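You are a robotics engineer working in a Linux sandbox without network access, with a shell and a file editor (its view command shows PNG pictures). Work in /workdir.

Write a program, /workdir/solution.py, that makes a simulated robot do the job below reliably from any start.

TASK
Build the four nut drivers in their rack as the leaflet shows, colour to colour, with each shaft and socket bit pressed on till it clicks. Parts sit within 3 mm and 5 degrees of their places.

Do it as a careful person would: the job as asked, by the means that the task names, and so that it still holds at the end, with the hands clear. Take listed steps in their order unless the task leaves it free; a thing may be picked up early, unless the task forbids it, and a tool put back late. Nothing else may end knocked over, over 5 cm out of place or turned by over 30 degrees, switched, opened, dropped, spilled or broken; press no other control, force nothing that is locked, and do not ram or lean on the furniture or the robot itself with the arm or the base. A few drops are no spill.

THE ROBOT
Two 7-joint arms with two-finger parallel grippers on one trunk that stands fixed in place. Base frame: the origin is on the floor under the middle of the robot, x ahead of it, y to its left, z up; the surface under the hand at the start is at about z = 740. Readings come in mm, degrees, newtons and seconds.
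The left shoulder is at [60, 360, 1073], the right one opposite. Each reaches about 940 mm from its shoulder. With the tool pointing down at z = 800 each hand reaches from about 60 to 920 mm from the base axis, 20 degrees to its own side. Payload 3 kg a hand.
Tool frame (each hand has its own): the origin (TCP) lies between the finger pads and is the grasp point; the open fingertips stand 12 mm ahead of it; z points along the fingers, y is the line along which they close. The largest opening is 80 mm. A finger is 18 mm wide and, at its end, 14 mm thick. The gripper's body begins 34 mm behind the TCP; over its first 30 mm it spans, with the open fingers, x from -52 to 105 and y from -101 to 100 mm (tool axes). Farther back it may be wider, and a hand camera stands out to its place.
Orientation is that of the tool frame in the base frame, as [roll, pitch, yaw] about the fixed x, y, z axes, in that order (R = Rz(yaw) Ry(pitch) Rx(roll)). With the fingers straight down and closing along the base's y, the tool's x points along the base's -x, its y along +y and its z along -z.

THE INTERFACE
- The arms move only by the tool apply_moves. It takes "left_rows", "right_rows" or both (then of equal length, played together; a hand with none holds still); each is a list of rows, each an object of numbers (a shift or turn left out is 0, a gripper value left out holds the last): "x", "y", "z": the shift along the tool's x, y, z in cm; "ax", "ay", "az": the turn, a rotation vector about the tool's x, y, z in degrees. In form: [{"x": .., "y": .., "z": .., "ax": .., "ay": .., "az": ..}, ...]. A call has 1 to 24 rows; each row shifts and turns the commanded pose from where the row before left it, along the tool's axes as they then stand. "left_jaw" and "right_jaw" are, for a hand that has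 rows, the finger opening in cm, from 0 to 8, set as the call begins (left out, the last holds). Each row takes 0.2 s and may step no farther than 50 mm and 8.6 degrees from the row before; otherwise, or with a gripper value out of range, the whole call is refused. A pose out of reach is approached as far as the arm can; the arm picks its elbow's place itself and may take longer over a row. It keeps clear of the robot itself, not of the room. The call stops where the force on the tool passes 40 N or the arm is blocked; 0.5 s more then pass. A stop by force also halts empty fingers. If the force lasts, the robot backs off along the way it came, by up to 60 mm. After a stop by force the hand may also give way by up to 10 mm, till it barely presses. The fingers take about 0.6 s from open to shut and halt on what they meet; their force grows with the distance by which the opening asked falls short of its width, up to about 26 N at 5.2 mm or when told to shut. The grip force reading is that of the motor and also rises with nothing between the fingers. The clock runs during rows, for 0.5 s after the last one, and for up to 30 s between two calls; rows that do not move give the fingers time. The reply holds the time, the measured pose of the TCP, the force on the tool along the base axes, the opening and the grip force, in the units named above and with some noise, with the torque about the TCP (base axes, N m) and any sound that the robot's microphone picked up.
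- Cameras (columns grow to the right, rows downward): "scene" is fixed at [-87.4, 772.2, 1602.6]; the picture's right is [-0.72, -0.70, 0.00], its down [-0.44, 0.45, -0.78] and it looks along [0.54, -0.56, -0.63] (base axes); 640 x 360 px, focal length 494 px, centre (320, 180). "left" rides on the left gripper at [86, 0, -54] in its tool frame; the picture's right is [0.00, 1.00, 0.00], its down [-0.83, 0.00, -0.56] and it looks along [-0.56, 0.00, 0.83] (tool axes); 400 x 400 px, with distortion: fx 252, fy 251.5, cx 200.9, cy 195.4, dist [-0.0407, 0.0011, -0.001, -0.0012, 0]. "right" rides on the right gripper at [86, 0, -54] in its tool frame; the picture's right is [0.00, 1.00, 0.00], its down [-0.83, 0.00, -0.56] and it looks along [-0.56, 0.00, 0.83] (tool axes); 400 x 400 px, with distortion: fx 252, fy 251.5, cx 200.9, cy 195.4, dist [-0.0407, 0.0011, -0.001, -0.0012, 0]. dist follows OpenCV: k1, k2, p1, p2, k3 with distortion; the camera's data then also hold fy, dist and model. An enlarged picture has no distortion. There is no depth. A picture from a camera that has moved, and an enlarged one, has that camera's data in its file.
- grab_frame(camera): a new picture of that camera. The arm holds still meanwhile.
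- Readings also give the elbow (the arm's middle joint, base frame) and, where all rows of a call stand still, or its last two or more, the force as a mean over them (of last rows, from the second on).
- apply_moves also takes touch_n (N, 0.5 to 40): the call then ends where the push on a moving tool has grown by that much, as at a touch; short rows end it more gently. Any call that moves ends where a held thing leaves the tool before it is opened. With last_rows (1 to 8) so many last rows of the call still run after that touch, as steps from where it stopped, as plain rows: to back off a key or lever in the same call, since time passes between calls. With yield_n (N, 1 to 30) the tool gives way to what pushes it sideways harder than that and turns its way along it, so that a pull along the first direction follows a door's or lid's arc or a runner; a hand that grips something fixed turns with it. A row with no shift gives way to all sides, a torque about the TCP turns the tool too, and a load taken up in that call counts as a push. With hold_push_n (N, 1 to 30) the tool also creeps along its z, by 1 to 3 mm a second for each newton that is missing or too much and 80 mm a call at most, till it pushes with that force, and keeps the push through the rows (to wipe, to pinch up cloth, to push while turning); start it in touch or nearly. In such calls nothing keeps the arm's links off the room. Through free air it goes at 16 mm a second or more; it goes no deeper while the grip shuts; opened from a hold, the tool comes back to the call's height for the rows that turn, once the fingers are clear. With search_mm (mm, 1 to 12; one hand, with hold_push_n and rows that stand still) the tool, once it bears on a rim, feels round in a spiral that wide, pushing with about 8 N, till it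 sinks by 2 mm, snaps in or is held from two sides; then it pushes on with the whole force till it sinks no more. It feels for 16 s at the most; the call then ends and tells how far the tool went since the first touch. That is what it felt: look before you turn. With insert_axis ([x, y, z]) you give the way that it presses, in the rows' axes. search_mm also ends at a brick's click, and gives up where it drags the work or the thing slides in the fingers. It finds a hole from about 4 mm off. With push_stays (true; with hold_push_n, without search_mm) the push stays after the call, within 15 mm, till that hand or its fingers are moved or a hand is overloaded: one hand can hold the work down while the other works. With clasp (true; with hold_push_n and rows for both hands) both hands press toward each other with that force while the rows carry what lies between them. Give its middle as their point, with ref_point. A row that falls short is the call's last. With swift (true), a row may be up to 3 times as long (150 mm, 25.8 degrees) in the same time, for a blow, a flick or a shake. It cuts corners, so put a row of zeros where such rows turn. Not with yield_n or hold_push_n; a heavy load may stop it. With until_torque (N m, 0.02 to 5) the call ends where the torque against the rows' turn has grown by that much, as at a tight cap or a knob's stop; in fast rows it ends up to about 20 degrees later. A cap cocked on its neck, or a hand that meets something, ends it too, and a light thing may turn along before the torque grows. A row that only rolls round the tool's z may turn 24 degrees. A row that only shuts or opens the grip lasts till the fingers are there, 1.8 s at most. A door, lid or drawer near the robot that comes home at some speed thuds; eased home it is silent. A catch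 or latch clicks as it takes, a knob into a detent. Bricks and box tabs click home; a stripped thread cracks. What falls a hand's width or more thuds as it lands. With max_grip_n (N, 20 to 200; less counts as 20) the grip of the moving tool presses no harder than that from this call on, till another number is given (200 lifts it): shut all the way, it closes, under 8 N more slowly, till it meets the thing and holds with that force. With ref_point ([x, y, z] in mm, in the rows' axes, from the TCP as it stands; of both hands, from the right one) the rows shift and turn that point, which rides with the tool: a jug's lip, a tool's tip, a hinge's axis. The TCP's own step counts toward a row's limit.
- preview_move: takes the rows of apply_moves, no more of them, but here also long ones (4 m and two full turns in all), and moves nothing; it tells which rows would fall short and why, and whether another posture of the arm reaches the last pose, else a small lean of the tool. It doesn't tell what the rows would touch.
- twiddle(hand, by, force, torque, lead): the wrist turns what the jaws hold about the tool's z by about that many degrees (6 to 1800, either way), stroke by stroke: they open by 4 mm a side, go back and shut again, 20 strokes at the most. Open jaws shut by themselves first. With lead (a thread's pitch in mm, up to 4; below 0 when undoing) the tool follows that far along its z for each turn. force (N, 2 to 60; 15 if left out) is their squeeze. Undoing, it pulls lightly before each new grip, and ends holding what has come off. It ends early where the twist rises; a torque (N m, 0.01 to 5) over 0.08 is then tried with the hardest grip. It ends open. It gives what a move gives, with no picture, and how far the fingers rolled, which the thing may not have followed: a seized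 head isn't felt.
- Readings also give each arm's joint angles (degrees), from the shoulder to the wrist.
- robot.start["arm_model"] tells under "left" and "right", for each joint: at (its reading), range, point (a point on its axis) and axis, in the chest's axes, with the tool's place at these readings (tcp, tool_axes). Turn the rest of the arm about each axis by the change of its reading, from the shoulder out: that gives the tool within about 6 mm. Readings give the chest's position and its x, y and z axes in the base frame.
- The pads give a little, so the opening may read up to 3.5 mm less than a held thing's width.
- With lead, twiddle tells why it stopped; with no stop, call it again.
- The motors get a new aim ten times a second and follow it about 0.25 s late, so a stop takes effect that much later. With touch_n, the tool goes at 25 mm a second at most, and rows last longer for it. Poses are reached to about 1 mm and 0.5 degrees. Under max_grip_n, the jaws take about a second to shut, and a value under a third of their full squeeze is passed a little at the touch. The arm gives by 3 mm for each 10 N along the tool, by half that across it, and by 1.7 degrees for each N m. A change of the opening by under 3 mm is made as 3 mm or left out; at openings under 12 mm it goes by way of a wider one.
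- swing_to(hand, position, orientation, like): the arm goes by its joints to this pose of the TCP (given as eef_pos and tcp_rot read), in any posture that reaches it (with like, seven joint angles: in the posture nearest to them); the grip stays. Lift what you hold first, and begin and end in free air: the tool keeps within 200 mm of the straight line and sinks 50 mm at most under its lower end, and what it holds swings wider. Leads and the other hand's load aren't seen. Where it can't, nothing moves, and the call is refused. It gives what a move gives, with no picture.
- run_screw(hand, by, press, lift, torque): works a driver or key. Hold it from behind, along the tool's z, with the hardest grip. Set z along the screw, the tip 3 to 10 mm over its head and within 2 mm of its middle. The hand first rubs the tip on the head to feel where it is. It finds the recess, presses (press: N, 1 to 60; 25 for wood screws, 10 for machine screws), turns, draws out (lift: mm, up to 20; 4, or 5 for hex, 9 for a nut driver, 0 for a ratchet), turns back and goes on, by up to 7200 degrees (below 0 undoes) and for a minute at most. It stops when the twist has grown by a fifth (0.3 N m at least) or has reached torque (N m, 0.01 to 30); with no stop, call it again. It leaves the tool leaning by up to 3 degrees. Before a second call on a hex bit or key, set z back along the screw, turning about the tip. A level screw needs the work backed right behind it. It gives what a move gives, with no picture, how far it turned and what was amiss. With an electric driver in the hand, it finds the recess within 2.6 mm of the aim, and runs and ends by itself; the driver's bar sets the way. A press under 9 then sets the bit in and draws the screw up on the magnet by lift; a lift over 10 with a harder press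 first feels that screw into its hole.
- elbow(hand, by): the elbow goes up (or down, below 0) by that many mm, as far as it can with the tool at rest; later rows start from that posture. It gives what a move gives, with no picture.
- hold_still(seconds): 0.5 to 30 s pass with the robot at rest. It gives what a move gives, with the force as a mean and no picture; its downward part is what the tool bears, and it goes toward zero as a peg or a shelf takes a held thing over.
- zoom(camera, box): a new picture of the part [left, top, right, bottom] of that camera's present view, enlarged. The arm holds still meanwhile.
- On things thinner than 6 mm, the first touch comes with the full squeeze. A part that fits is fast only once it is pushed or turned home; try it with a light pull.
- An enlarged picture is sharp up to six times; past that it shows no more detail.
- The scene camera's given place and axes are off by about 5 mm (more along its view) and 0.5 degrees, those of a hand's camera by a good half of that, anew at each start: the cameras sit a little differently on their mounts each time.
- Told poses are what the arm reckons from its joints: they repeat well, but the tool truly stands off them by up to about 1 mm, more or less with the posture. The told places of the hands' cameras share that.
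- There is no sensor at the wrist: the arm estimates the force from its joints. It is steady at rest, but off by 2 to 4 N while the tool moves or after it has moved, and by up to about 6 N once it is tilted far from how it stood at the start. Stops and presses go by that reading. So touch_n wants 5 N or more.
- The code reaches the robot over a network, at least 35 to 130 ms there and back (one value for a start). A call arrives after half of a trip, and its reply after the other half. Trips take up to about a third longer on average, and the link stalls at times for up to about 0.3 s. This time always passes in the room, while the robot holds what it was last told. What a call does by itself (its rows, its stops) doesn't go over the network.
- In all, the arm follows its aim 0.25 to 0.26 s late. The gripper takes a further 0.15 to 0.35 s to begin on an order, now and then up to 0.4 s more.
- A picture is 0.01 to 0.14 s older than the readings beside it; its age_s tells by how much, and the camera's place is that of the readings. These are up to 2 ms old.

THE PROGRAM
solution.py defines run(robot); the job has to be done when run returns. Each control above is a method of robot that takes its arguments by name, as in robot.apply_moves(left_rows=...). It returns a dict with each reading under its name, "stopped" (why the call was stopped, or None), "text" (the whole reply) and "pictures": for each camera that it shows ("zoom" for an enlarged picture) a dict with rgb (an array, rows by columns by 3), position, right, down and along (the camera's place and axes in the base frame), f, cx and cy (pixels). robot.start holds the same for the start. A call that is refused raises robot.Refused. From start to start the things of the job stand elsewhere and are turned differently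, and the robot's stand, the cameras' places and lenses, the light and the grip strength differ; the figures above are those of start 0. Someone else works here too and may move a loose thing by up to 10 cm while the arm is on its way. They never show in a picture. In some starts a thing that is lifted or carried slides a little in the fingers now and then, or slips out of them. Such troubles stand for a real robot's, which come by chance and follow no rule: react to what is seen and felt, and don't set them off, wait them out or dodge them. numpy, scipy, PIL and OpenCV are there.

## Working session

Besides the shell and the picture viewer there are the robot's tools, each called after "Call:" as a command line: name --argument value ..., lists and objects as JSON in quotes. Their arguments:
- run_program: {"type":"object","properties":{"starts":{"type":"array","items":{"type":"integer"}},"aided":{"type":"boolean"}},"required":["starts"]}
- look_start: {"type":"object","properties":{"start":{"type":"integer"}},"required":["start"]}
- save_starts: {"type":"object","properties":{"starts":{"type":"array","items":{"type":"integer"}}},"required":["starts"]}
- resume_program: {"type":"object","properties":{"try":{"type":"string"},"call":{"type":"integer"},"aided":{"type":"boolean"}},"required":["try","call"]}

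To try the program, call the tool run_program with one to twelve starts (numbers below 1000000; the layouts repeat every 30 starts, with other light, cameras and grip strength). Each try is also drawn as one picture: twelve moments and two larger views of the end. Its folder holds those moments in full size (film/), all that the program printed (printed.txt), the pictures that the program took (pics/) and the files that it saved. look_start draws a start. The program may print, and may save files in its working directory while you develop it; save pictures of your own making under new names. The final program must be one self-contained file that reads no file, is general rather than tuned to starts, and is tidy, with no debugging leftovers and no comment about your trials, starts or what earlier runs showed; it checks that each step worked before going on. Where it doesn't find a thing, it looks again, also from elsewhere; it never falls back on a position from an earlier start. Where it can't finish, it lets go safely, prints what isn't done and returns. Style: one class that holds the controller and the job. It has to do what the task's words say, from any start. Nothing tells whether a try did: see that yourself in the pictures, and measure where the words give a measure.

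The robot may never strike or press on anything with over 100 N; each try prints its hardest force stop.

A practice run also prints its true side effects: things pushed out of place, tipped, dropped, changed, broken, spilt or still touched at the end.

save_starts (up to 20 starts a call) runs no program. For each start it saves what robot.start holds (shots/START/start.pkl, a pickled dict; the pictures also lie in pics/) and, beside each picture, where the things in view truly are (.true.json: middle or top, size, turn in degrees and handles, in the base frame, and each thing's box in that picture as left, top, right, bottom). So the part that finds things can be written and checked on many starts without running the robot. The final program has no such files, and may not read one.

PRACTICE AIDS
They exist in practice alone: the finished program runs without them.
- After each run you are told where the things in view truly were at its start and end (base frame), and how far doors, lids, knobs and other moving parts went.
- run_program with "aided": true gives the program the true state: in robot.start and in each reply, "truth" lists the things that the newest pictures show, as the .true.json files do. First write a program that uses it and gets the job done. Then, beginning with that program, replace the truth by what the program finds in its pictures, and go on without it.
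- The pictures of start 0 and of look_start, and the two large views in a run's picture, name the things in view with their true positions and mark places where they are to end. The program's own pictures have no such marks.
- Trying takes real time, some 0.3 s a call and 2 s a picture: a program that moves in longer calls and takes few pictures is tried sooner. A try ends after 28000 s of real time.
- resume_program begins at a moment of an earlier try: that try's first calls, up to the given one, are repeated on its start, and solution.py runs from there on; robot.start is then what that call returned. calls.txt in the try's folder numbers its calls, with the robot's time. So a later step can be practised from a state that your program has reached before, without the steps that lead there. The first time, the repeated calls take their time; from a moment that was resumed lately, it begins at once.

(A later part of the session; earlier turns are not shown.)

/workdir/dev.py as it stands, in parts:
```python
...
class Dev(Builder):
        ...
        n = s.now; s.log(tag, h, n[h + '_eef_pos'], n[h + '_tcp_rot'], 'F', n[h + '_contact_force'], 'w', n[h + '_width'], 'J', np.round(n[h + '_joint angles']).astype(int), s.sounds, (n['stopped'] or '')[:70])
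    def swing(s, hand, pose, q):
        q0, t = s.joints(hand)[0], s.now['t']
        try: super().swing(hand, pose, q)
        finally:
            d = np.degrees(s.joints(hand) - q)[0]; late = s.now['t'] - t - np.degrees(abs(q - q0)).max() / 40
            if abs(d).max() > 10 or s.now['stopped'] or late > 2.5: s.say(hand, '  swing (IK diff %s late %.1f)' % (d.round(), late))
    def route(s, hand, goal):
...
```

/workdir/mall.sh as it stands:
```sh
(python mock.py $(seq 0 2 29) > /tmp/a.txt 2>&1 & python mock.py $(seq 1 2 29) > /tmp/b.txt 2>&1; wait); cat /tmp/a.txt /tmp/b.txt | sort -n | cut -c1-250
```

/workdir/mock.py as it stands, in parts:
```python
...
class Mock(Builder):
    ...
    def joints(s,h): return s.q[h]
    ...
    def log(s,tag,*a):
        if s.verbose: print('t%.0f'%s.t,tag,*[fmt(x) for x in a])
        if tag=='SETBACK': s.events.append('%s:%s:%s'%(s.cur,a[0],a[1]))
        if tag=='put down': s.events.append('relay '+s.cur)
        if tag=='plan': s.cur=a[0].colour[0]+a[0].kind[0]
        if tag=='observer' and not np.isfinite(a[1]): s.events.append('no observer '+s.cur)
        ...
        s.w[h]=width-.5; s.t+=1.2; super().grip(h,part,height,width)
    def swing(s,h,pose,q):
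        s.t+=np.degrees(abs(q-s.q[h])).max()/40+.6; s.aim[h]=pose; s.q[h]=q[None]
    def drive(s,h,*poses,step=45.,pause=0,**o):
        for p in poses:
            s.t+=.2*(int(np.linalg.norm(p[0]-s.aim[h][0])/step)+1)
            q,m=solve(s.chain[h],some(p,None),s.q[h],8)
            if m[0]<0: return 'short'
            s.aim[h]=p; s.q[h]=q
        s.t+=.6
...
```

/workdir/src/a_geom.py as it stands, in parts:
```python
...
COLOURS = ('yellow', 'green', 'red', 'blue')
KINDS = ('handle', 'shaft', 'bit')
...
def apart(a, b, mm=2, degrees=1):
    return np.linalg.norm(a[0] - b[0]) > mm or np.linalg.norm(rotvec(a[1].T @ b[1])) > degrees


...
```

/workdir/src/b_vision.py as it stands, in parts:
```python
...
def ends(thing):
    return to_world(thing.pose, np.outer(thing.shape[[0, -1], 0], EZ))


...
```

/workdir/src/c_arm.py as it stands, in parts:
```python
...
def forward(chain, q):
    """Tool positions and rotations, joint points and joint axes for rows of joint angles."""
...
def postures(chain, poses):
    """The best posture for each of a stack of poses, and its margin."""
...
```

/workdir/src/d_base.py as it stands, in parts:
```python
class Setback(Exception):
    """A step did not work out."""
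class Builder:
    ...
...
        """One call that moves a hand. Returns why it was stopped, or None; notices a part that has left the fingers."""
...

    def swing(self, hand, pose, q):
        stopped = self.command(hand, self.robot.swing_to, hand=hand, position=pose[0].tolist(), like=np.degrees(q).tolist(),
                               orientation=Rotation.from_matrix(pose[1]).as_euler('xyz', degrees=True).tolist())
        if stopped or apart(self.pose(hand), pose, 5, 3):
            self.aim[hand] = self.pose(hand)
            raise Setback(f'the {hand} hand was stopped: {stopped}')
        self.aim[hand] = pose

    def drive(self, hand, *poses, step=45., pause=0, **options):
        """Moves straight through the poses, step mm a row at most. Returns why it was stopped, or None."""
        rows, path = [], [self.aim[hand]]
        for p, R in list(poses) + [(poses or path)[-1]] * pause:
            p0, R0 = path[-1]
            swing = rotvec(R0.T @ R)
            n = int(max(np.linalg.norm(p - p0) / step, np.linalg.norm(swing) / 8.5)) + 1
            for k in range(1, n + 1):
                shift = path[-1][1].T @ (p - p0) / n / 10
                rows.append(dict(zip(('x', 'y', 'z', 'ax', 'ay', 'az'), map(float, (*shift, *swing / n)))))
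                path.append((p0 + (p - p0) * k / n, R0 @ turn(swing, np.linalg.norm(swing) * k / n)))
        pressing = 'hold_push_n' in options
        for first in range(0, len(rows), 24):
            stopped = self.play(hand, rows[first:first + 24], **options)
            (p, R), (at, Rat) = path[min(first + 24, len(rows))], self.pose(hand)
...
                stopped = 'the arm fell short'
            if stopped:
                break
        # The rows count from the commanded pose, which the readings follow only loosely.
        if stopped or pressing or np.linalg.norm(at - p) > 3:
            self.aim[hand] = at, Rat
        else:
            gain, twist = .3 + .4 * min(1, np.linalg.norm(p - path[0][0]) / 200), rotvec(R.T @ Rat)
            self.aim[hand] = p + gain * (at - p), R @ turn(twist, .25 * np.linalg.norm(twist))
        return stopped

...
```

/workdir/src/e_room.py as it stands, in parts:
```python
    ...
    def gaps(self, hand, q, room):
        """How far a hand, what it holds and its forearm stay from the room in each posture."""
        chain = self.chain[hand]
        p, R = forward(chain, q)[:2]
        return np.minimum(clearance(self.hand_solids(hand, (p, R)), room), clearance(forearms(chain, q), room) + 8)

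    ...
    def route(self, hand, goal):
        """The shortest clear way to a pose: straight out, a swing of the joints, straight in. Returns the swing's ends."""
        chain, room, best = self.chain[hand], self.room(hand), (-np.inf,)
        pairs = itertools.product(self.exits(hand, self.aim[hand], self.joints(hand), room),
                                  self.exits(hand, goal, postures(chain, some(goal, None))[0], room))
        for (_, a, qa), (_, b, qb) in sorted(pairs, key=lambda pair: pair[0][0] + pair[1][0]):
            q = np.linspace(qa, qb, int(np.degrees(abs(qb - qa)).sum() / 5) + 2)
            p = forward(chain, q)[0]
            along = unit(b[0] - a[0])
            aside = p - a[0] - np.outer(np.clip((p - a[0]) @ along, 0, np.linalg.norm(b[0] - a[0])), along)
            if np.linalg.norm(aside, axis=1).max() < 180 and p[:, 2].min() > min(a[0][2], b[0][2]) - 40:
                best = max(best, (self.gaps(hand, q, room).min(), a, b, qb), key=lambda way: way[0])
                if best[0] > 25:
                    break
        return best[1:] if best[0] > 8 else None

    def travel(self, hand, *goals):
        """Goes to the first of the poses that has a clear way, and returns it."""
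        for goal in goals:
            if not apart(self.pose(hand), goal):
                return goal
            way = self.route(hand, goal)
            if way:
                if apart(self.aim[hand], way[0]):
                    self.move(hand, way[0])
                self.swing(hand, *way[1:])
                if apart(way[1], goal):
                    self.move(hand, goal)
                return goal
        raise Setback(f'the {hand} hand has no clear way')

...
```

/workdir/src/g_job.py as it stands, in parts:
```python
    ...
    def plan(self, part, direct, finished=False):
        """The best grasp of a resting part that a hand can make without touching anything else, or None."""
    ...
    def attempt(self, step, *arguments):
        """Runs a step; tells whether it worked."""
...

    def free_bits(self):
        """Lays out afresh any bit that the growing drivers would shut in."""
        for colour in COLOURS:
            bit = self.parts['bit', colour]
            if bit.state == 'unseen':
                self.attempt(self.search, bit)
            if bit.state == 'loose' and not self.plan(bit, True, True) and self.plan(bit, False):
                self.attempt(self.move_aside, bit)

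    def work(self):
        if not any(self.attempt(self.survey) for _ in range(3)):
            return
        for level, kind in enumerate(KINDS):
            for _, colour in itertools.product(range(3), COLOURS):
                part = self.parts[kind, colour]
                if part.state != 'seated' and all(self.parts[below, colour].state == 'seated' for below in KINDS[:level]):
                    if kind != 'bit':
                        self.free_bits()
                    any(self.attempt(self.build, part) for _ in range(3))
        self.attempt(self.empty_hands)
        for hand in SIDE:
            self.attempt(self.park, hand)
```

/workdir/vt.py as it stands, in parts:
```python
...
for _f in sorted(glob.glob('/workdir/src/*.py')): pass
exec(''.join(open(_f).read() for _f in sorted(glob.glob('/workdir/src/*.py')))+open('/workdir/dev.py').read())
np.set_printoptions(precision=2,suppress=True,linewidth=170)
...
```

```bash
cd /workdir; export OMP_NUM_THREADS=1; python - <<'E'
p='/workdir/src/e_room.py'; s=open(p).read()
old=s[s.index("            q = np.linspace(qa, qb, int("):s.index("    def travel(self")]
s=s.replace(old,'''            q = np.linspace(qa, qb, int(np.degrees(abs(qb - qa)).sum() / 5) + 2)
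            best = max(best, (self.gaps(hand, q, room).min(), a, b, q), key=lambda way: way[0])
            if best[0] > 25:
                break
        return best[1:] if best[0] > 8 else None

''').replace("Returns the swing's ends.","Returns the swing's ends and postures.")
open(p,'w').write(s)
p='/workdir/src/d_base.py'; s=open(p).read()
old=s[s.index("    def swing(self"):s.index("    def drive(self")]
s=s.replace(old,'''    def swing(self, hand, goal, q):
        """Goes through rows of joint angles to a pose; in stages, if the tool strays far from the straight line."""
        p, R = forward(self.chain[hand], q)[:2]
        aside = np.linalg.norm(p - np.linspace(p[0], p[-1], len(p)), axis=1).max()
        stages = int(np.sqrt(max(aside / 170, (min(p[0, 2], p[-1, 2]) - p[:, 2].min()) / 35))) + 1
        for k in np.linspace(0, len(q) - 1, stages + 1)[1:].round().astype(int):
            pose = goal if k == len(q) - 1 else (p[k], R[k])
            stopped = self.command(hand, self.robot.swing_to, hand=hand, position=pose[0].tolist(), like=np.degrees(q[k]).tolist(),
                                   orientation=Rotation.from_matrix(pose[1]).as_euler('xyz', degrees=True).tolist())
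            if stopped or apart(self.pose(hand), pose, 5, 3):
                self.aim[hand] = self.pose(hand)
                raise Setback(f'the {hand} hand was stopped: {stopped}')
            self.aim[hand] = pose

''')
open(p,'w').write(s)
p='/workdir/src/g_job.py'; s=open(p).read()
old=s[s.index("    def free_bits"):s.index("    def work")]
s=s.replace(old,'''    def free_bits(self):
        """Lays out afresh each bit that the finished drivers would shut in."""
        for _, colour in itertools.product(range(2), COLOURS):
            bit = self.parts['bit', colour]
            if bit.state == 'unseen':
                self.attempt(self.search, bit)
            if bit.state == 'loose' and not self.plan(bit, True, True):
                now, later = (self.plan(bit, False, finished) for finished in (False, True))
                if now and (not later or now.merit > later.merit + 3):
                    self.attempt(self.move_aside, bit)

''')
s=s.replace('''                    if kind != 'bit':
                        self.free_bits()
''','').replace('''        for level, kind in enumerate(KINDS):
''','''        for level, kind in enumerate(KINDS):
            if kind != 'bit':
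                self.free_bits()
''')
open(p,'w').write(s)
p='/workdir/dev.py'; s=open(p).read()
s=s.replace("def swing(s, hand, pose, q):\n        q0, t = s.joints(hand)[0], s.now['t']\n        try: super().swing(hand, pose, q)","def swing(s, hand, pose, qs):\n        q0, t, q = s.joints(hand)[0], s.now['t'], qs[-1]\n        try: super().swing(hand, pose, qs)").replace("late > 2.5","late > 3.5")
open(p,'w').write(s)
p='/workdir/mock.py'; s=open(p).read()
s=s.replace("def swing(s,h,pose,q):\n","def swing(s,h,pose,q):\n        q=q[-1]\n")
s=s.replace("s.events.append('relay '+s.cur)","s.events.append('relay %s %.0f'%(s.cur,s.pm))").replace("if tag=='plan': s.cur=","if tag=='plan' and a[2] and a[3]<-9: s.events.append('hard %s %.0f'%(a[0].colour[0]+a[0].kind[0],a[3]))\n        if tag=='plan': s.pm=a[3]; s.cur=")
open(p,'w').write(s)
E
./mk.sh x5.py; bash mall.sh
```

```text
Still running in the background as job /tmp/bash_jobs.1000/6be684953671 (pid 3723).
```

Call:
run_program --starts '[0,3,7,26]' --aided true

```text
start 0: the program ran to its end; ended at 605 s after 441 calls; force stops 0; side effects: nd shaft0 is still touched; picture: runs/023_start0/film.png
truly, at the start (base frame, mm): red driver handle middle [630.0, -245.0, 762.0], turned -90.0 degrees; yellow driver handle middle [630.0, 240.0, 762.0], turned -90.0 degrees; green driver handle middle [630.0, -180.0, 762.0], turned -90.0 degrees; blue driver handle middle [630.0, 305.0, 762.0], turned -90.0 degrees; red driver shaft middle [520.0, 190.0, 800.0], turned -90.0 degrees; red socket bit middle [504.0, -227.0, 755.0], turned 94.0 degrees; yellow driver shaft middle [520.0, 90.0, 800.0], turned -90.0 degrees; yellow socket bit middle [592.0, -312.0, 747.0], turned 107.0 degrees;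 green driver shaft middle [520.0, 240.0, 800.0], turned -90.0 degrees; green socket bit middle [695.0, -311.0, 748.0], turned 158.0 degrees; blue driver shaft middle [520.0, 140.0, 800.0], turned -90.0 degrees; blue socket bit middle [505.0, 42.0, 758.0], turned -104.0 degrees; driver board middle [600.0, 30.0, 762.0], turned -90.0 degrees; driver rack middle [645.0, 30.0, 772.0], turned -90.0 degrees; nut driver leaflet middle [902.0, 92.0, 873.0], turned -93.0 degrees
truly, at the end (base frame, mm): red driver handle middle [552.0, -119.0, 847.0], turned -74.0 degrees; yellow driver handle middle [533.0, 319.0, 762.0], turned -59.0 degrees; green driver handle middle [583.0, -161.0, 762.0], turned 180.0 degrees; blue driver handle middle [645.0, -65.0, 808.0], turned -120.0 degrees; red driver shaft middle [557.0, -119.0, 909.0], turned -77.0 degrees; red socket bit middle [503.0, -227.0, 755.0], turned -166.0 degrees; yellow driver shaft middle [520.0, 90.0, 800.0], turned -90.0 degrees; yellow socket bit middle [592.0, -312.0, 747.0], turned 107.0 degrees; green driver shaft middle [520.0, 240.0, 800.0], turned -90.0 degrees; green socket bit middle [695.0, -311.0, 748.0], turned 158.0 degrees; blue driver shaft middle [520.0, 140.0, 800.0], turned -90.0 degrees; blue socket bit middle [503.0, 43.0, 758.0], turned 152.0 degrees; driver rack middle [645.0, 30.0, 772.0], turned -90.0 degrees; driver board middle [600.0, 30.0, 762.0], turned -90.0 degrees; nut driver leaflet middle [902.0, 92.0, 873.0], turned -93.0 degrees
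yh:loose gh:unseen ys:loose gs:loose rs:held bs:loose yb:loose gb:loose rb:loose bb:loose t 604.5 cpu 58.287012779

start 3: the program ran to its end; ended at 651 s after 395 calls; force stops 0; side effects: none; picture: runs/023_start3/film.png
truly, at the start (base frame, mm): red driver handle middle [530.0, -345.0, 762.0], turned -90.0 degrees; yellow driver handle middle [530.0, 140.0, 762.0], turned -90.0 degrees; green driver handle middle [530.0, -280.0, 762.0], turned -90.0 degrees; blue driver handle middle [530.0, 205.0, 762.0], turned -90.0 degrees; red driver shaft middle [420.0, 90.0, 800.0], turned -90.0 degrees; red socket bit middle [343.0, -7.0, 746.0], turned -158.0 degrees; yellow driver shaft middle [420.0, -10.0, 800.0], turned -90.0 degrees; yellow socket bit middle [398.0, -309.0, 756.0], turned 23.0 degrees; green driver shaft middle [420.0, 140.0, 800.0], turned -90.0 degrees; green socket bit middle [470.0, -131.0, 757.0], turned -23.0 degrees; blue driver shaft middle [420.0, 40.0, 800.0], turned -90.0 degrees; blue socket bit middle [363.0, -135.0, 749.0], turned 106.0 degrees; nut driver leaflet middle [746.0, -61.0, 873.0], turned -87.0 degrees; driver rack middle [545.0, -70.0, 772.0], turned -90.0 degrees; driver board middle [500.0, -70.0, 762.0], turned -90.0 degrees; yellow t-shirt middle [773.0, -521.0, 772.0], its own corners (two of the hem, then the upper outer ends) [[694.0, -525.0, 741.0], [766.0, -517.0, 741.0], [822.0, -619.0, 741.0], [718.0, -444.0, 741.0]], the middle of its top edge [857.0, -543.0, 745.0], 20% lying open
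truly, at the end (base frame, mm): red driver handle middle [530.0, -345.0, 762.0], turned -90.0 degrees; yellow driver handle middle [431.0, -78.0, 762.0], turned -120.0 degrees; green driver handle middle [433.0, 221.0, 762.0], turned -60.0 degrees; blue driver handle middle [448.0, -319.0, 762.0], turned -60.0 degrees; red driver shaft middle [420.0, 90.0, 800.0], turned -90.0 degrees; red socket bit middle [343.0, -7.0, 746.0], turned -158.0 degrees; yellow driver shaft middle [420.0, -10.0, 800.0], turned -90.0 degrees; yellow socket bit middle [398.0, -309.0, 756.0], turned 3.0 degrees; green driver shaft middle [420.0, 140.0, 800.0], turned -90.0 degrees; green socket bit middle [470.0, -131.0, 757.0], turned -21.0 degrees; blue driver shaft middle [420.0, 40.0, 800.0], turned -90.0 degrees; blue socket bit middle [363.0, -135.0, 749.0], turned 106.0 degrees
yh:loose gh:loose rh:unseen bh:unseen ys:loose gs:loose rs:loose bs:loose yb:loose gb:loose rb:loose bb:loose t 651.0 cpu 92.076081991

start 7: the program ran to its end; ended at 381 s after 267 calls; force stops 17, the hardest at 47 N; side effects: nd handle0 is still touched; picture: runs/023_start7/film.png
truly, at the start (base frame, mm): red driver handle middle [530.0, -245.0, 762.0], turned -90.0 degrees; yellow driver handle middle [530.0, 240.0, 762.0], turned -90.0 degrees; green driver handle middle [530.0, -180.0, 762.0], turned -90.0 degrees; blue driver handle middle [530.0, 305.0, 762.0], turned -90.0 degrees; red driver shaft middle [420.0, 190.0, 800.0], turned -90.0 degrees; red socket bit middle [390.0, -136.0, 755.0], turned -4.0 degrees; yellow driver shaft middle [420.0, 90.0, 800.0], turned -90.0 degrees; yellow socket bit middle [335.0, 114.0, 747.0], turned 144.0 degrees;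 green driver shaft middle [420.0, 240.0, 800.0], turned -90.0 degrees; green socket bit middle [684.0, -246.0, 748.0], turned -9.0 degrees; blue driver shaft middle [420.0, 140.0, 800.0], turned -90.0 degrees; blue socket bit middle [539.0, -304.0, 749.0], turned -53.0 degrees; driver rack middle [545.0, 30.0, 772.0], turned -90.0 degrees; driver board middle [500.0, 30.0, 762.0], turned -90.0 degrees; nut driver leaflet middle [795.0, 164.0, 873.0], turned -72.0 degrees; yellow t-shirt middle [773.0, -421.0, 772.0], its own corners (two of the hem, then the upper outer ends) [[694.0, -425.0, 741.0], [766.0, -417.0, 741.0], [822.0, -519.0, 741.0], [718.0, -344.0, 741.0]], the middle of its top edge [857.0, -443.0, 745.0], 20% lying open
truly, at the end (base frame, mm): red driver handle middle [389.0, -560.0, 1062.0], turned -90.0 degrees; yellow driver handle middle [417.0, -260.0, 762.0], turned -90.0 degrees; green driver handle middle [545.0, -4.0, 808.0], turned 150.0 degrees; blue driver handle middle [530.0, 304.0, 762.0], turned -90.0 degrees; red driver shaft middle [420.0, 189.0, 800.0], turned -90.0 degrees; red socket bit middle [390.0, -137.0, 755.0], turned -4.0 degrees; yellow driver shaft middle [420.0, 89.0, 800.0], turned -90.0 degrees; yellow socket bit middle [335.0, 114.0, 747.0], turned 144.0 degrees; green driver shaft middle [420.0, 239.0, 800.0], turned -90.0 degrees; green socket bit middle [684.0, -246.0, 748.0], turned -9.0 degrees; blue driver shaft middle [420.0, 139.0, 800.0], turned -90.0 degrees; blue socket bit middle [539.0, -304.0, 749.0], turned -53.0 degrees; new gear middle [640.0, -700.0, 767.0], turned -90.0 degrees
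yh:unseen rh:held bh:loose ys:loose gs:loose rs:loose bs:loose yb:loose gb:loose rb:loose bb:loose t 380.9 cpu 57.312579523

start 26: the program ran to its end; ended at 706 s after 520 calls; force stops 1, the hardest at 40 N; side effects: nd shaft0 is still touched; picture: runs/023_start26/film.png
truly, at the start (base frame, mm): red driver handle middle [580.0, -245.0, 762.0], turned -90.0 degrees; yellow driver handle middle [580.0, 240.0, 762.0], turned -90.0 degrees; green driver handle middle [580.0, -180.0, 762.0], turned -90.0 degrees; blue driver handle middle [580.0, 305.0, 762.0], turned -90.0 degrees; red driver shaft middle [470.0, 190.0, 800.0], turned -90.0 degrees; red socket bit middle [395.0, -77.0, 746.0], turned -19.0 degrees; yellow driver shaft middle [470.0, 90.0, 800.0], turned -90.0 degrees; yellow socket bit middle [412.0, 84.0, 747.0], turned -68.0 degrees; green driver shaft middle [470.0, 240.0, 800.0], turned -90.0 degrees; green socket bit middle [411.0, 157.0, 752.0], turned -179.0 degrees; blue driver shaft middle [470.0, 140.0, 800.0], turned -90.0 degrees; blue socket bit middle [498.0, -295.0, 749.0], turned 2.0 degrees; driver rack middle [595.0, 30.0, 772.0], turned -90.0 degrees; driver board middle [550.0, 30.0, 762.0], turned -90.0 degrees; nut driver leaflet middle [801.0, 65.0, 873.0], turned -89.0 degrees
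truly, at the end (base frame, mm): red driver handle middle [390.0, 560.0, 985.0], turned 57.0 degrees; yellow driver handle middle [450.0, -241.0, 762.0], turned -90.0 degrees; green driver handle middle [481.0, 18.0, 762.0], turned -120.0 degrees; blue driver handle middle [481.0, 318.0, 762.0], turned -60.0 degrees; red driver shaft middle [397.0, 560.0, 1046.0], turned -78.0 degrees; red socket bit middle [395.0, -77.0, 746.0], turned -19.0 degrees; yellow driver shaft middle [470.0, 90.0, 800.0], turned -90.0 degrees; yellow socket bit middle [412.0, 84.0, 747.0], turned -68.0 degrees; green driver shaft middle [470.0, 240.0, 800.0], turned -90.0 degrees; green socket bit middle [411.0, 157.0, 752.0], turned -179.0 degrees; blue driver shaft middle [470.0, 140.0, 800.0], turned -90.0 degrees; blue socket bit middle [498.0, -295.0, 749.0], turned 2.0 degrees; new gear middle [690.0, -700.0, 767.0], turned -90.0 degrees
yh:loose gh:loose bh:loose ys:loose gs:loose rs:held bs:loose yb:loose gb:loose rb:loose bb:loose t 706.3 cpu 81.084707603
```

```bash
cat /tmp/a.txt /tmp/b.txt | sort -n | cut -c1-200
```

```text
0 t 528 cpu 15 [] []
1 t 646 cpu 58 [] ['relay yb -13', 'relay gb -11', 'relay rb -11', 'relay bb -11']
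2 t 702 cpu 53 [] ['relay yb -16', 'relay gb -12', 'relay rb -17', 'relay bb -11']
3 t 600 cpu 28 [] ['relay bb -11']
4 t 653 cpu 39 [] ['relay rb -12', 'relay bb -16']
5 t 576 cpu 37 [] ['relay yb -8']
6 t 644 cpu 42 [] ['relay rb -8', 'relay gb -11', 'relay bb -6']
7 t 603 cpu 25 [] ['relay bb -11']
8 t 625 cpu 38 [] ['hard yb -10', 'relay gb -13', 'relay rb -13']
9 t 616 cpu 47 [] ['relay gb -12', 'relay rb -16', 'relay bb -7']
10 t 615 cpu 30 [] ['relay yb -10', 'relay gb -11']
11 t 674 cpu 52 [] ['relay rb -12', 'relay yb -15', 'relay gb -8', 'relay bb -6']
12 t 608 cpu 41 [] ['relay rb -12', 'relay yb -9', 'relay gb -15', 'hard bb -12']
13 t 572 cpu 51 ['yb'] ['bs:build:no hand gets at it', 'relay gb -7', 'relay bb -8', 'bb:build:no hand gets at it']
14 t 615 cpu 19 [] ['relay gb -9']
15 t 609 cpu 27 [] ['relay yb -9']
16 t 590 cpu 29 [] ['relay rb -8', 'hard yb -11', 'relay bb -7']
17 t 618 cpu 40 [] ['relay bb -11', 'relay gb -10', 'relay rb -8']
18 t 616 cpu 36 [] ['relay yb -8', 'relay gb -10']
19 t 584 cpu 25 [] ['relay rb -15']
20 t 651 cpu 46 [] ['relay yb -14', 'relay rb -6', 'relay bb -8']
21 t 661 cpu 42 [] ['relay bb -7', 'relay yb -8', 'relay gb -7']
22 t 569 cpu 27 [] ['relay bb -8']
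23 t 631 cpu 37 [] ['relay yb -10', 'relay gb -10']
24 t 640 cpu 35 [] ['relay yb -7', 'relay gb -33']
25 t 645 cpu 47 [] ['relay gb -10', 'relay rb -13', 'relay bb -10']
26 t 617 cpu 35 [] ['relay yb -11', 'relay bb -13']
27 t 641 cpu 41 [] ['relay gb -8', 'relay rb -9', 'relay bb -8']
28 t 597 cpu 14 [] ['hard yb -10']
29 t 630 cpu 39 [] ['relay yb -8', 'relay bb -12']
```

```bash
cd /workdir; ls; ls runs | tail -20; wc -l src/*.py dev.py; ls runs/023_start3
```

```text
cal.py
colstat.py
dev.py
grid.py
kin.py
lib0.py
lib1.py
mall.sh
meas.py
mk.sh
mock.py
mont.py
old
pics
runs
shots
solution.py
src
start0
t1.py
t2.py
t3.py
t4.py
t5.py
t6.py
truth.py
vt.py
x1.py
x2.py
x3.py
x4.py
x5.py
x6.py
011_start0
012_start0
013_start0
014_start0
015_start0
016_start0
017_start0
018_start1
019_start1
019_start11
019_start26
019_start5
020_start1
020_start26
021_start0
022_start0
023_start0
023_start26
023_start3
023_start7
  176 src/a_geom.py
  324 src/b_vision.py
   56 src/c_arm.py
  192 src/d_base.py
  128 src/e_room.py
  205 src/f_find.py
  408 src/g_job.py
   57 dev.py
 1546 total
calls.txt
film
film.png
log.txt
pics
printed.txt
solution.py
v000.pkl
v001.pkl
v002.pkl
v003.pkl
v004.pkl
v005.pkl
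v006.pkl
v007.pkl
v008.pkl
v009.pkl
v010.pkl
v011.pkl
v012.pkl
v013.pkl
v014.pkl
v015.pkl
v016.pkl
v017.pkl
v018.pkl
v019.pkl
v020.pkl
v021.pkl
v022.pkl
v023.pkl
v024.pkl
v025.pkl
v026.pkl
v027.pkl
v028.pkl
v029.pkl
v030.pkl
v031.pkl
v032.pkl
v033.pkl
v034.pkl
v035.pkl
v036.pkl
v037.pkl
v038.pkl
v039.pkl
v040.pkl
v041.pkl
v042.pkl
v043.pkl
v044.pkl
v045.pkl
v046.pkl
v047.pkl
v048.pkl
v049.pkl
v050.pkl
v051.pkl
v052.pkl
v053.pkl
v054.pkl
v055.pkl
v056.pkl
v057.pkl
v058.pkl
v059.pkl
v060.pkl
v061.pkl
v062.pkl
v063.pkl
v064.pkl
v065.pkl
v066.pkl
v067.pkl
v068.pkl
v069.pkl
v070.pkl
v071.pkl
v072.pkl
v073.pkl
v074.pkl
v075.pkl
v076.pkl
v077.pkl
v078.pkl
v079.pkl
v080.pkl
v081.pkl
v082.pkl
v083.pkl
v084.pkl
v085.pkl
v086.pkl
v087.pkl
v088.pkl
v089.pkl
v090.pkl
v091.pkl
v092.pkl
v093.pkl
v094.pkl
v095.pkl
v096.pkl
v097.pkl
v098.pkl
v099.pkl
```

```bash
cd /workdir; cat src/a_geom.py src/d_base.py
```

```text
"""Builds the four nut drivers in their rack: handles, then shafts, then socket bits.

Lengths are in mm, angles in degrees, forces in N. A pose is a pair (position, rotation matrix), or a stack of such.
A part's own z runs from its base, the end that goes in first (butt, round pin, square hole), to its top.
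"""
import itertools
from types import SimpleNamespace

import cv2
import numpy as np
from scipy.optimize import least_squares
from scipy.spatial.transform import Rotation

EX, EY, EZ = np.eye(3)
SIDE = {'left': 1, 'right': -1}
OTHER = {'left': 'right', 'right': 'left'}
COLOURS = ('yellow', 'green', 'red', 'blue')
KINDS = ('handle', 'shaft', 'bit')

# The kit. Places are given from the middle of the board's top, or from the middle of the rack's foot.
TABLE, BOARD_TOP = 740, 749
BOARD = (-120, -315, -9), (120, 315, 0)
STAND = (-94, 38, 0), (-66, 232, 35)
RACK = ((-22, -128, 0), (22, 128, 46)), ((-42, -140, 0), (42, 140, 3))
PEG_Y = -60, -110, -160, -210
CRADLE_Y = {'red': -275, 'yellow': 210, 'green': -210, 'blue': 275}
STAND_Y = {'red': 160, 'yellow': 60, 'green': 210, 'blue': 110}
HOLE_Y = {'red': 96, 'yellow': 32, 'green': -32, 'blue': -96}
HOLE_RADIUS, HOLE_FLOOR, RACK_TOP = 13.8, 13, 46
HOVER = 45
BIT_RADIUS = {'red': 6.1, 'yellow': 6.85, 'green': 7.65, 'blue': 9.1}

# Heights along each kind of part: its length, the middle of its colour, where it is gripped from the top and from the
# side, a stretch whose looks tell its two ends apart, how far it goes in, and its base's height in a finished driver.
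SIZES = {'handle': SimpleNamespace(length=92, middle=46, top_grip=81, side_grip=55, mark=(77, 88), depth=33, base=0),
         'shaft': SimpleNamespace(length=96, middle=47, top_grip=64, side_grip=39, mark=(78, 91), depth=32, base=60),
         'bit': SimpleNamespace(length=25, middle=11, top_grip=25, side_grip=1.3, mark=(-1.2, 1.5), depth=8, base=148)}


# ---------------------------------------------------------------- geometry

def unit(v):
    v = np.asarray(v, float)
    return v / np.maximum(np.linalg.norm(v, axis=-1, keepdims=True), 1e-12)


def turn(axis, degrees):
    return Rotation.from_rotvec(unit(axis) * np.asarray(degrees, float)[..., None], degrees=True).as_matrix()


def rotvec(R):
    return Rotation.from_matrix(R).as_rotvec(degrees=True)


def angle(a, b):
    return np.degrees(np.arccos(np.clip((unit(a) * unit(b)).sum(-1), -1, 1)))


def frame(z, y):
    """The rotation with the given z axis and a y axis as near to y as can be."""
    z = unit(z)
    x = unit(np.cross(y + 1e-6 * np.roll(y, 1, -1), z))
    return np.stack([x, np.cross(z, x), z], -1)


def compose(a, b):
    return a[0] + (a[1] @ b[0][..., None])[..., 0], a[1] @ b[1]


def inverse(a):
    R = a[1].swapaxes(-1, -2)
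    return -(R @ a[0][..., None])[..., 0], R


def shifted(pose, by):
    return pose[0] + by, pose[1]


def backed(pose, by):
    """A tool pose drawn back along its fingers."""
    return shifted(pose, -by * pose[1][..., 2])


def apart(a, b, mm=2, degrees=1):
    return np.linalg.norm(a[0] - b[0]) > mm or np.linalg.norm(rotvec(a[1].T @ b[1])) > degrees


def some(poses, which):
    return poses[0][which], poses[1][which]


def best_of(poses, merit):
    """The ten best of a stack of poses, without those whose merit is -inf."""
    return [some(poses, k) for k in np.argsort(-merit)[:10] if np.isfinite(merit[k])]


def to_world(pose, points):
    return np.asarray(points, float) @ pose[1].T + pose[0]


def to_local(pose, points):
    return (np.asarray(points, float) - pose[0]) @ pose[1]


def circle(n):
    a = np.arange(n) * 2 * np.pi / n
    return np.column_stack([np.cos(a), np.sin(a), np.zeros(n)])


def grid(*values):
    """All combinations of the values, as one flat array for each."""
    return [a.ravel() for a in np.meshgrid(*(np.array(v, float) for v in values), indexing='ij')]


DOWN = frame(-EZ, EY)
ORIGIN = np.zeros(3), np.eye(3)
PARK = {hand: (np.array([400, 560 * side, 1060.]), DOWN) for hand, side in SIDE.items()}


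def profile(kind, colour):
    """A part's outline as rows of (height, radius, whether the stretch up to the next row is coloured)."""
    r = BIT_RADIUS[colour]
    handle = [(0, 0, 1), (.02, 11, 1), (2, 13, 1), (69, 13, 1), (74, 11.4, 1), (78, 11.4, 1), (82, 13, 0),
              (90, 13, 1), (91.98, 10.8, 1), (92, 0, 0)]
    shaft = [(0, 0, 0), (.02, 2, 0), (1.5, 3.5, 0), (32, 3.5, 1), (32.02, 5.9, 1), (62, 5.9, 1), (64, 3.8, 0),
             (80, 3.8, 0), (82.5, 5.8, 0), (88, 5.8, 0), (88.02, 3.7, 0), (94, 3.7, 0), (95.98, 2.2, 0), (96, 0, 0)]
    bit = [(0, 0, 0), (.02, r - .7, 0), (.7, r, 0), (3, r, 1), (19, r, 0), (24.3, r, 0), (24.98, r - .7, 0), (25, 0, 0)]
    driver = handle[:-1] + [(s + 60, q, c) for s, q, c in shaft[4:]]
    return np.array({'handle': handle, 'shaft': shaft, 'bit': bit, 'driver': driver}[kind], float)


def bounds(shape):
    """The box round a turned shape, as a list of one (low corner, high corner)."""
    length, r = shape[:, :2].max(0)
    return [((-r, -r, 0), (r, r, length))]


def gripper_boxes(width):
    """The hand as boxes (low corner, high corner) in the tool frame; the first six are the fingers."""
    w = width / 2
    finger = [((-9, w, -5), (9, w + 14, 12)), ((-10, w + 7, -16), (10, w + 21, -5)), ((-10.5, w + 7, -34), (10.5, w + 27, -16))]
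    boxes = [b for lo, hi in finger for b in ((lo, hi), ((lo[0], -hi[1], lo[2]), (hi[0], -lo[1], hi[2])))]
    return np.array(boxes + [((-20, -101, -60), (20, 101, -34)), ((-31, -101, -108), (31, 101, -60)),
                             ((-52, -16, -83), (-20, 16, -47)), ((74, -14, -84), (108, 14, -52)),
                             ((30, -14, -100), (84, 14, -72)), ((-43, -88, -148), (43, 43, -108)),
                             ((-43, -43, -260), (43, 43, -148))], float)


def solids(pose, boxes):
    """Boxes in the frame of a pose as solids in the room: rows of (middle, half sizes, three axes)."""
    boxes, axes = np.asarray(boxes, float), pose[1].swapaxes(-1, -2)
    middles = boxes.mean(-2) @ axes + pose[0][..., None, :]
    rows = np.empty(middles.shape[:-1] + (5, 3))
    rows[..., 0, :], rows[..., 1, :], rows[..., 2:, :] = middles, np.ptp(boxes, axis=-2) / 2, axes[..., None, :, :]
    return rows


def rods(a, b, radius, before=0, beyond=0):
    """A square rod from each point a to its point b, as sets of one solid."""
    length = np.linalg.norm(b - a, axis=-1)[..., None, None, None]
    return solids((a, frame(b - a, EZ)), [(-radius, -radius, -before), (radius, radius, beyond)] + length * [0 * EZ, EZ])


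def clearance(sets, others, enough=40):
    """How far each set of solids stays from the other solids at least; below 0 where they overlap."""
    result = np.full(len(sets), float(enough))
    for other in others:
        outside = np.maximum(abs((sets[..., 0, :] - other[0]) @ other[2:].T) - other[1], 0)
        near = np.nonzero(np.linalg.norm(outside, axis=-1) < np.linalg.norm(sets[..., 1, :], axis=-1) + enough)
        rows = sets[near]
        # Two boxes are as far apart as their shadows on any line; face normals and edge crossings are the lines to try.
        own, its = rows[:, 2:], np.broadcast_to(other[2:], rows[:, 2:].shape)
        lines = unit(np.concatenate([own, its, np.cross(own[:, :, None], its[:, None]).reshape(-1, 9, 3) + 1e-9], 1))
        gap = (abs(lines @ (rows[:, 0] - other[0])[..., None]) - abs(lines @ own.swapaxes(1, 2)) @ rows[:, 1, :, None])[..., 0]
        np.minimum.at(result, near[0], (gap - abs(lines @ other[2:].T) @ other[1]).max(1))
    return result


class Setback(Exception):
    """A step did not work out."""


class Builder:
    """Drives the two arms and does the job."""

    def __init__(self, robot):
        self.robot, self.now = robot, dict(robot.start)
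        self.aim = {hand: self.pose(hand) for hand in SIDE}
        self.chain = {hand: arm_chain(robot.start, hand) for hand in SIDE}
        self.lens = {}
        for hand in SIDE:
            picture = robot.start['pictures'][hand]
            camera = np.array(picture['position']), np.column_stack([picture[k] for k in ('right', 'down', 'along')])
            self.lens[hand] = SimpleNamespace(mount=compose(inverse(self.pose(hand)), camera), f=picture['f'],
                                              centre=np.array([picture['cx'], picture['cy']]), trim=ORIGIN)
        self.sounds = ''
        self.board = self.rack = None
        self.clutter = np.zeros((0, 5, 3))
        self.held = {hand: None for hand in SIDE}
        # A part's state is 'unseen', 'loose', 'held' or 'seated'.
        self.parts = {(kind, colour): model(kind, colour, state='unseen') for kind in KINDS for colour in COLOURS}

    # ------------------------------------------------------------ readings and plain moves

    def pose(self, hand):
        return (np.array(self.now[hand + '_eef_pos'], float),
                Rotation.from_euler('xyz', self.now[hand + '_tcp_rot'], degrees=True).as_matrix())

    def width(self, hand):
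        return self.now[hand + '_width']

    def joints(self, hand):
        return np.radians([self.now[hand + '_joint angles']])

    def command(self, hand, control, /, **arguments):
        """One call that moves a hand. Returns why it was stopped, or None; notices a part that has left the fingers."""
        try:
            reply = control(**arguments)
        except self.robot.Refused as why:
            raise Setback(f'the {hand} arm refused: {why}') from None
        self.now.update(reply)
        self.sounds += str(reply.get('heard') or '')
        for holder, hold in self.held.items():
            if hold and self.width(holder) < 5:
                self.held[holder], self.aim[hand] = None, self.pose(hand)
                if not self.held[OTHER[holder]]:
                    hold.part.pose, hold.part.state = compose(self.pose(holder), hold.grip), 'unseen'
                raise Setback('it slipped out of the fingers')
        return reply['stopped']

    def play(self, hand, rows, **options):
        return self.command(hand, self.robot.apply_moves, **{hand + '_rows': rows}, **options)

    def swing(self, hand, goal, q):
        """Goes through rows of joint angles to a pose; in stages, if the tool strays far from the straight line."""
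        p, R = forward(self.chain[hand], q)[:2]
        aside = np.linalg.norm(p - np.linspace(p[0], p[-1], len(p)), axis=1).max()
        stages = int(np.sqrt(max(aside / 170, (min(p[0, 2], p[-1, 2]) - p[:, 2].min()) / 35))) + 1
        for k in np.linspace(0, len(q) - 1, stages + 1)[1:].round().astype(int):
            pose = goal if k == len(q) - 1 else (p[k], R[k])
            stopped = self.command(hand, self.robot.swing_to, hand=hand, position=pose[0].tolist(), like=np.degrees(q[k]).tolist(),
                                   orientation=Rotation.from_matrix(pose[1]).as_euler('xyz', degrees=True).tolist())
            if stopped or apart(self.pose(hand), pose, 5, 3):
                self.aim[hand] = self.pose(hand)
                raise Setback(f'the {hand} hand was stopped: {stopped}')
            self.aim[hand] = pose

    def drive(self, hand, *poses, step=45., pause=0, **options):
        """Moves straight through the poses, step mm a row at most. Returns why it was stopped, or None."""
        rows, path = [], [self.aim[hand]]
        for p, R in list(poses) + [(poses or path)[-1]] * pause:
            p0, R0 = path[-1]
            swing = rotvec(R0.T @ R)
            n = int(max(np.linalg.norm(p - p0) / step, np.linalg.norm(swing) / 8.5)) + 1
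            for k in range(1, n + 1):
                shift = path[-1][1].T @ (p - p0) / n / 10
                rows.append(dict(zip(('x', 'y', 'z', 'ax', 'ay', 'az'), map(float, (*shift, *swing / n)))))
                path.append((p0 + (p - p0) * k / n, R0 @ turn(swing, np.linalg.norm(swing) * k / n)))
        pressing = 'hold_push_n' in options
        for first in range(0, len(rows), 24):
            stopped = self.play(hand, rows[first:first + 24], **options)
            (p, R), (at, Rat) = path[min(first + 24, len(rows))], self.pose(hand)
            if not (stopped or pressing) and apart((p, R), (at, Rat), 8, 5):
                stopped = 'the arm fell short'
            if stopped:
                break
        # The rows count from the commanded pose, which the readings follow only loosely.
        if stopped or pressing or np.linalg.norm(at - p) > 3:
            self.aim[hand] = at, Rat
        else:
            gain, twist = .3 + .4 * min(1, np.linalg.norm(p - path[0][0]) / 200), rotvec(R.T @ Rat)
            self.aim[hand] = p + gain * (at - p), R @ turn(twist, .25 * np.linalg.norm(twist))
        return stopped

    def move(self, hand, *poses, **options):
        """A drive that has to arrive."""
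        stopped = self.drive(hand, *poses, **options)
        if stopped:
            raise Setback(f'the {hand} hand was stopped: {stopped}')

    def settle(self, hand, pose, within=.5):
        """Goes to a nearby pose, again and again till the hand reads close to it."""
        for _ in range(5):
            self.move(hand, pose, step=12)
            if np.linalg.norm((self.pose(hand)[0] - pose[0])[:2]) < within:
                return

    def draw_back(self, hand, by):
        self.move(hand, backed(self.aim[hand], min(by, 12)), step=6)
        if by > 12:
            self.move(hand, backed(self.aim[hand], by - 12), step=20)

    def jaws(self, hand, opening):
        if abs(self.width(hand) - opening) > 1.5:
            self.play(hand, [{'x': 0.}], **{hand + '_jaw': float(np.clip(opening, 0, 80)) / 10})

    # ------------------------------------------------------------ cameras

    def view(self, hand, picture):
        rgb, centre = picture['rgb'], np.array([picture['cx'], picture['cy']], float)
        if picture.get('dist') is not None:
            lens, plain = (np.array([[picture['f'], 0, centre[0]], [0, fy, centre[1]], [0, 0, 1]])
                           for fy in (picture.get('fy', picture['f']), picture['f']))
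            rgb = cv2.undistort(rgb, lens, np.array(picture['dist'], float), None, plain)
        grown = np.array([-1, 1])[:, None]
        screens = [solids(self.pose(hand), gripper_boxes(self.width(hand))[:6] + .3 * grown),
                   solids(self.pose(OTHER[hand]), gripper_boxes(self.width(OTHER[hand])) + 1.5 * grown)]
        if self.rack:
            screens += [solids(self.rack, [((-22, -128, 0), (22, 128, RACK_TOP - 2))]), solids(self.board, [STAND])]
        told = np.array(picture['position']), np.column_stack([picture[k] for k in ('right', 'down', 'along')])
        eye, R = compose(compose(self.pose(hand), self.lens[hand].trim), compose(inverse(self.pose(hand)), told))
        return SimpleNamespace(rgb=rgb.astype(np.float32), f=picture['f'], centre=centre, eye=eye, axes=R.T, channels={},
                               doubt=.4, screens=np.concatenate(screens))

    def glance(self, hand):
        return self.view(hand, self.robot.grab_frame(camera=hand)['pictures'][hand])

    def close_up(self, hand, points, rim):
        """An enlarged picture that holds the points with rim mm around them."""
        lens, points = self.lens[hand], np.atleast_2d(points)
        eye, R = compose(self.pose(hand), lens.mount)
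        camera = SimpleNamespace(eye=eye, axes=R.T, f=lens.f, centre=lens.centre)
        pixels = project(camera, points)
        low, high = pixels.min(0), pixels.max(0)
        size = int(np.clip((high - low).max() + 2 * rim * scale(camera, points.mean(0)), 64, 400))
        left, top = np.clip((low + high - size) / 2, 0, 400 - size).astype(int).tolist()
        return self.view(hand, self.robot.zoom(camera=hand, box=[left, top, left + size, top + size])['pictures']['zoom'])

    def calibrate(self, hand):
        """Finds how a camera sits off its told place, by the hand's own black pads and two rack holes seen from both sides."""
        lines = np.array([[(6.4, 9.7, 11.7), (8.7, 9, -5.3), EY], [(8.7, 7.8, -5.4), (-8.5, 7.8, -5.3), EY],
                          [(6.4, 9.6, 11.6), (6.4, 0, 11.6), EZ], [(-8.5, 7.8, -5.2), (-8.5, 0, -5.2), -EZ]])
        lines[:, :2, 1] += self.width(hand) / 2
        sightings, sides = [], [1, -1]
        for yaw in (0, 180):
            self.travel(hand, (to_world(self.rack, (0, 64 * SIDE[hand], 270)), turn(EZ, yaw) @ DOWN))
            pose, doubt = self.pose(hand), (np.eye(3), (4, 4, 4), (.01, .01, .01))
            for side in sides.copy():
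                pad = model('lines', 'dark', pose, doubt, lines=lines * (1, side, 1), pivot=lines[0, 1] * (1, side, 1))
                if self.sight(pad, self.close_up(hand, to_world(pose, pad.lines[:, 0]), 7), 7, pose, sightings):
                    sides.remove(side)
            holes = [model('rack', 'dark', self.rack, doubt, holes=[y], pivot=np.array([0, y, RACK_TOP]))
                     for y in HOLE_Y.values() if y * SIDE[hand] > 0]
            view = self.close_up(hand, [middle(hole) for hole in holes], 30)
            for hole in holes:
                self.sight(hole, view, 12, pose, sightings)

        def misses(x):
            R, rack = turn(x[3:6], np.linalg.norm(x[3:6])), (self.rack[0] + (*x[6:8], 0), turn(EZ, x[8]) @ self.rack[1])
            spots = [thing.pivot if thing.kind == 'lines' else to_local(at, to_world(rack, thing.pivot)) for thing, at, _ in sightings]
            return np.concatenate([np.cross(R @ sight, spot - eye - x[:3]) / (.1 if thing.kind == 'lines' else .3)
                                   for (thing, _, sight), spot in zip(sightings, spots)] + [x / (3, 3, 3, .4, .4, .4, 20, 20, 5)])

        eye = self.lens[hand].mount[0]
        result = least_squares(misses, np.zeros(9), loss='soft_l1', f_scale=3)
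        x = result.x
        self.log('calibrate', hand, x, len(sightings), result.fun)
        R = turn(x[3:6], np.linalg.norm(x[3:6]))
        self.lens[hand].trim = eye + x[:3] - R @ eye, R

    @staticmethod
    def sight(thing, view, reach, pose, sightings):
        """Notes the direction, in the frame of the tool at a pose, in which a thing shows; tells whether it does."""
        thing.pose = shifted(thing.pose, slide(thing, view, reach)[0])
        fit([thing], [view])
        if quality(thing) > .5:
            sightings.append((thing, pose, unit(middle(thing) - view.eye) @ pose[1]))
        return quality(thing) > .5
```

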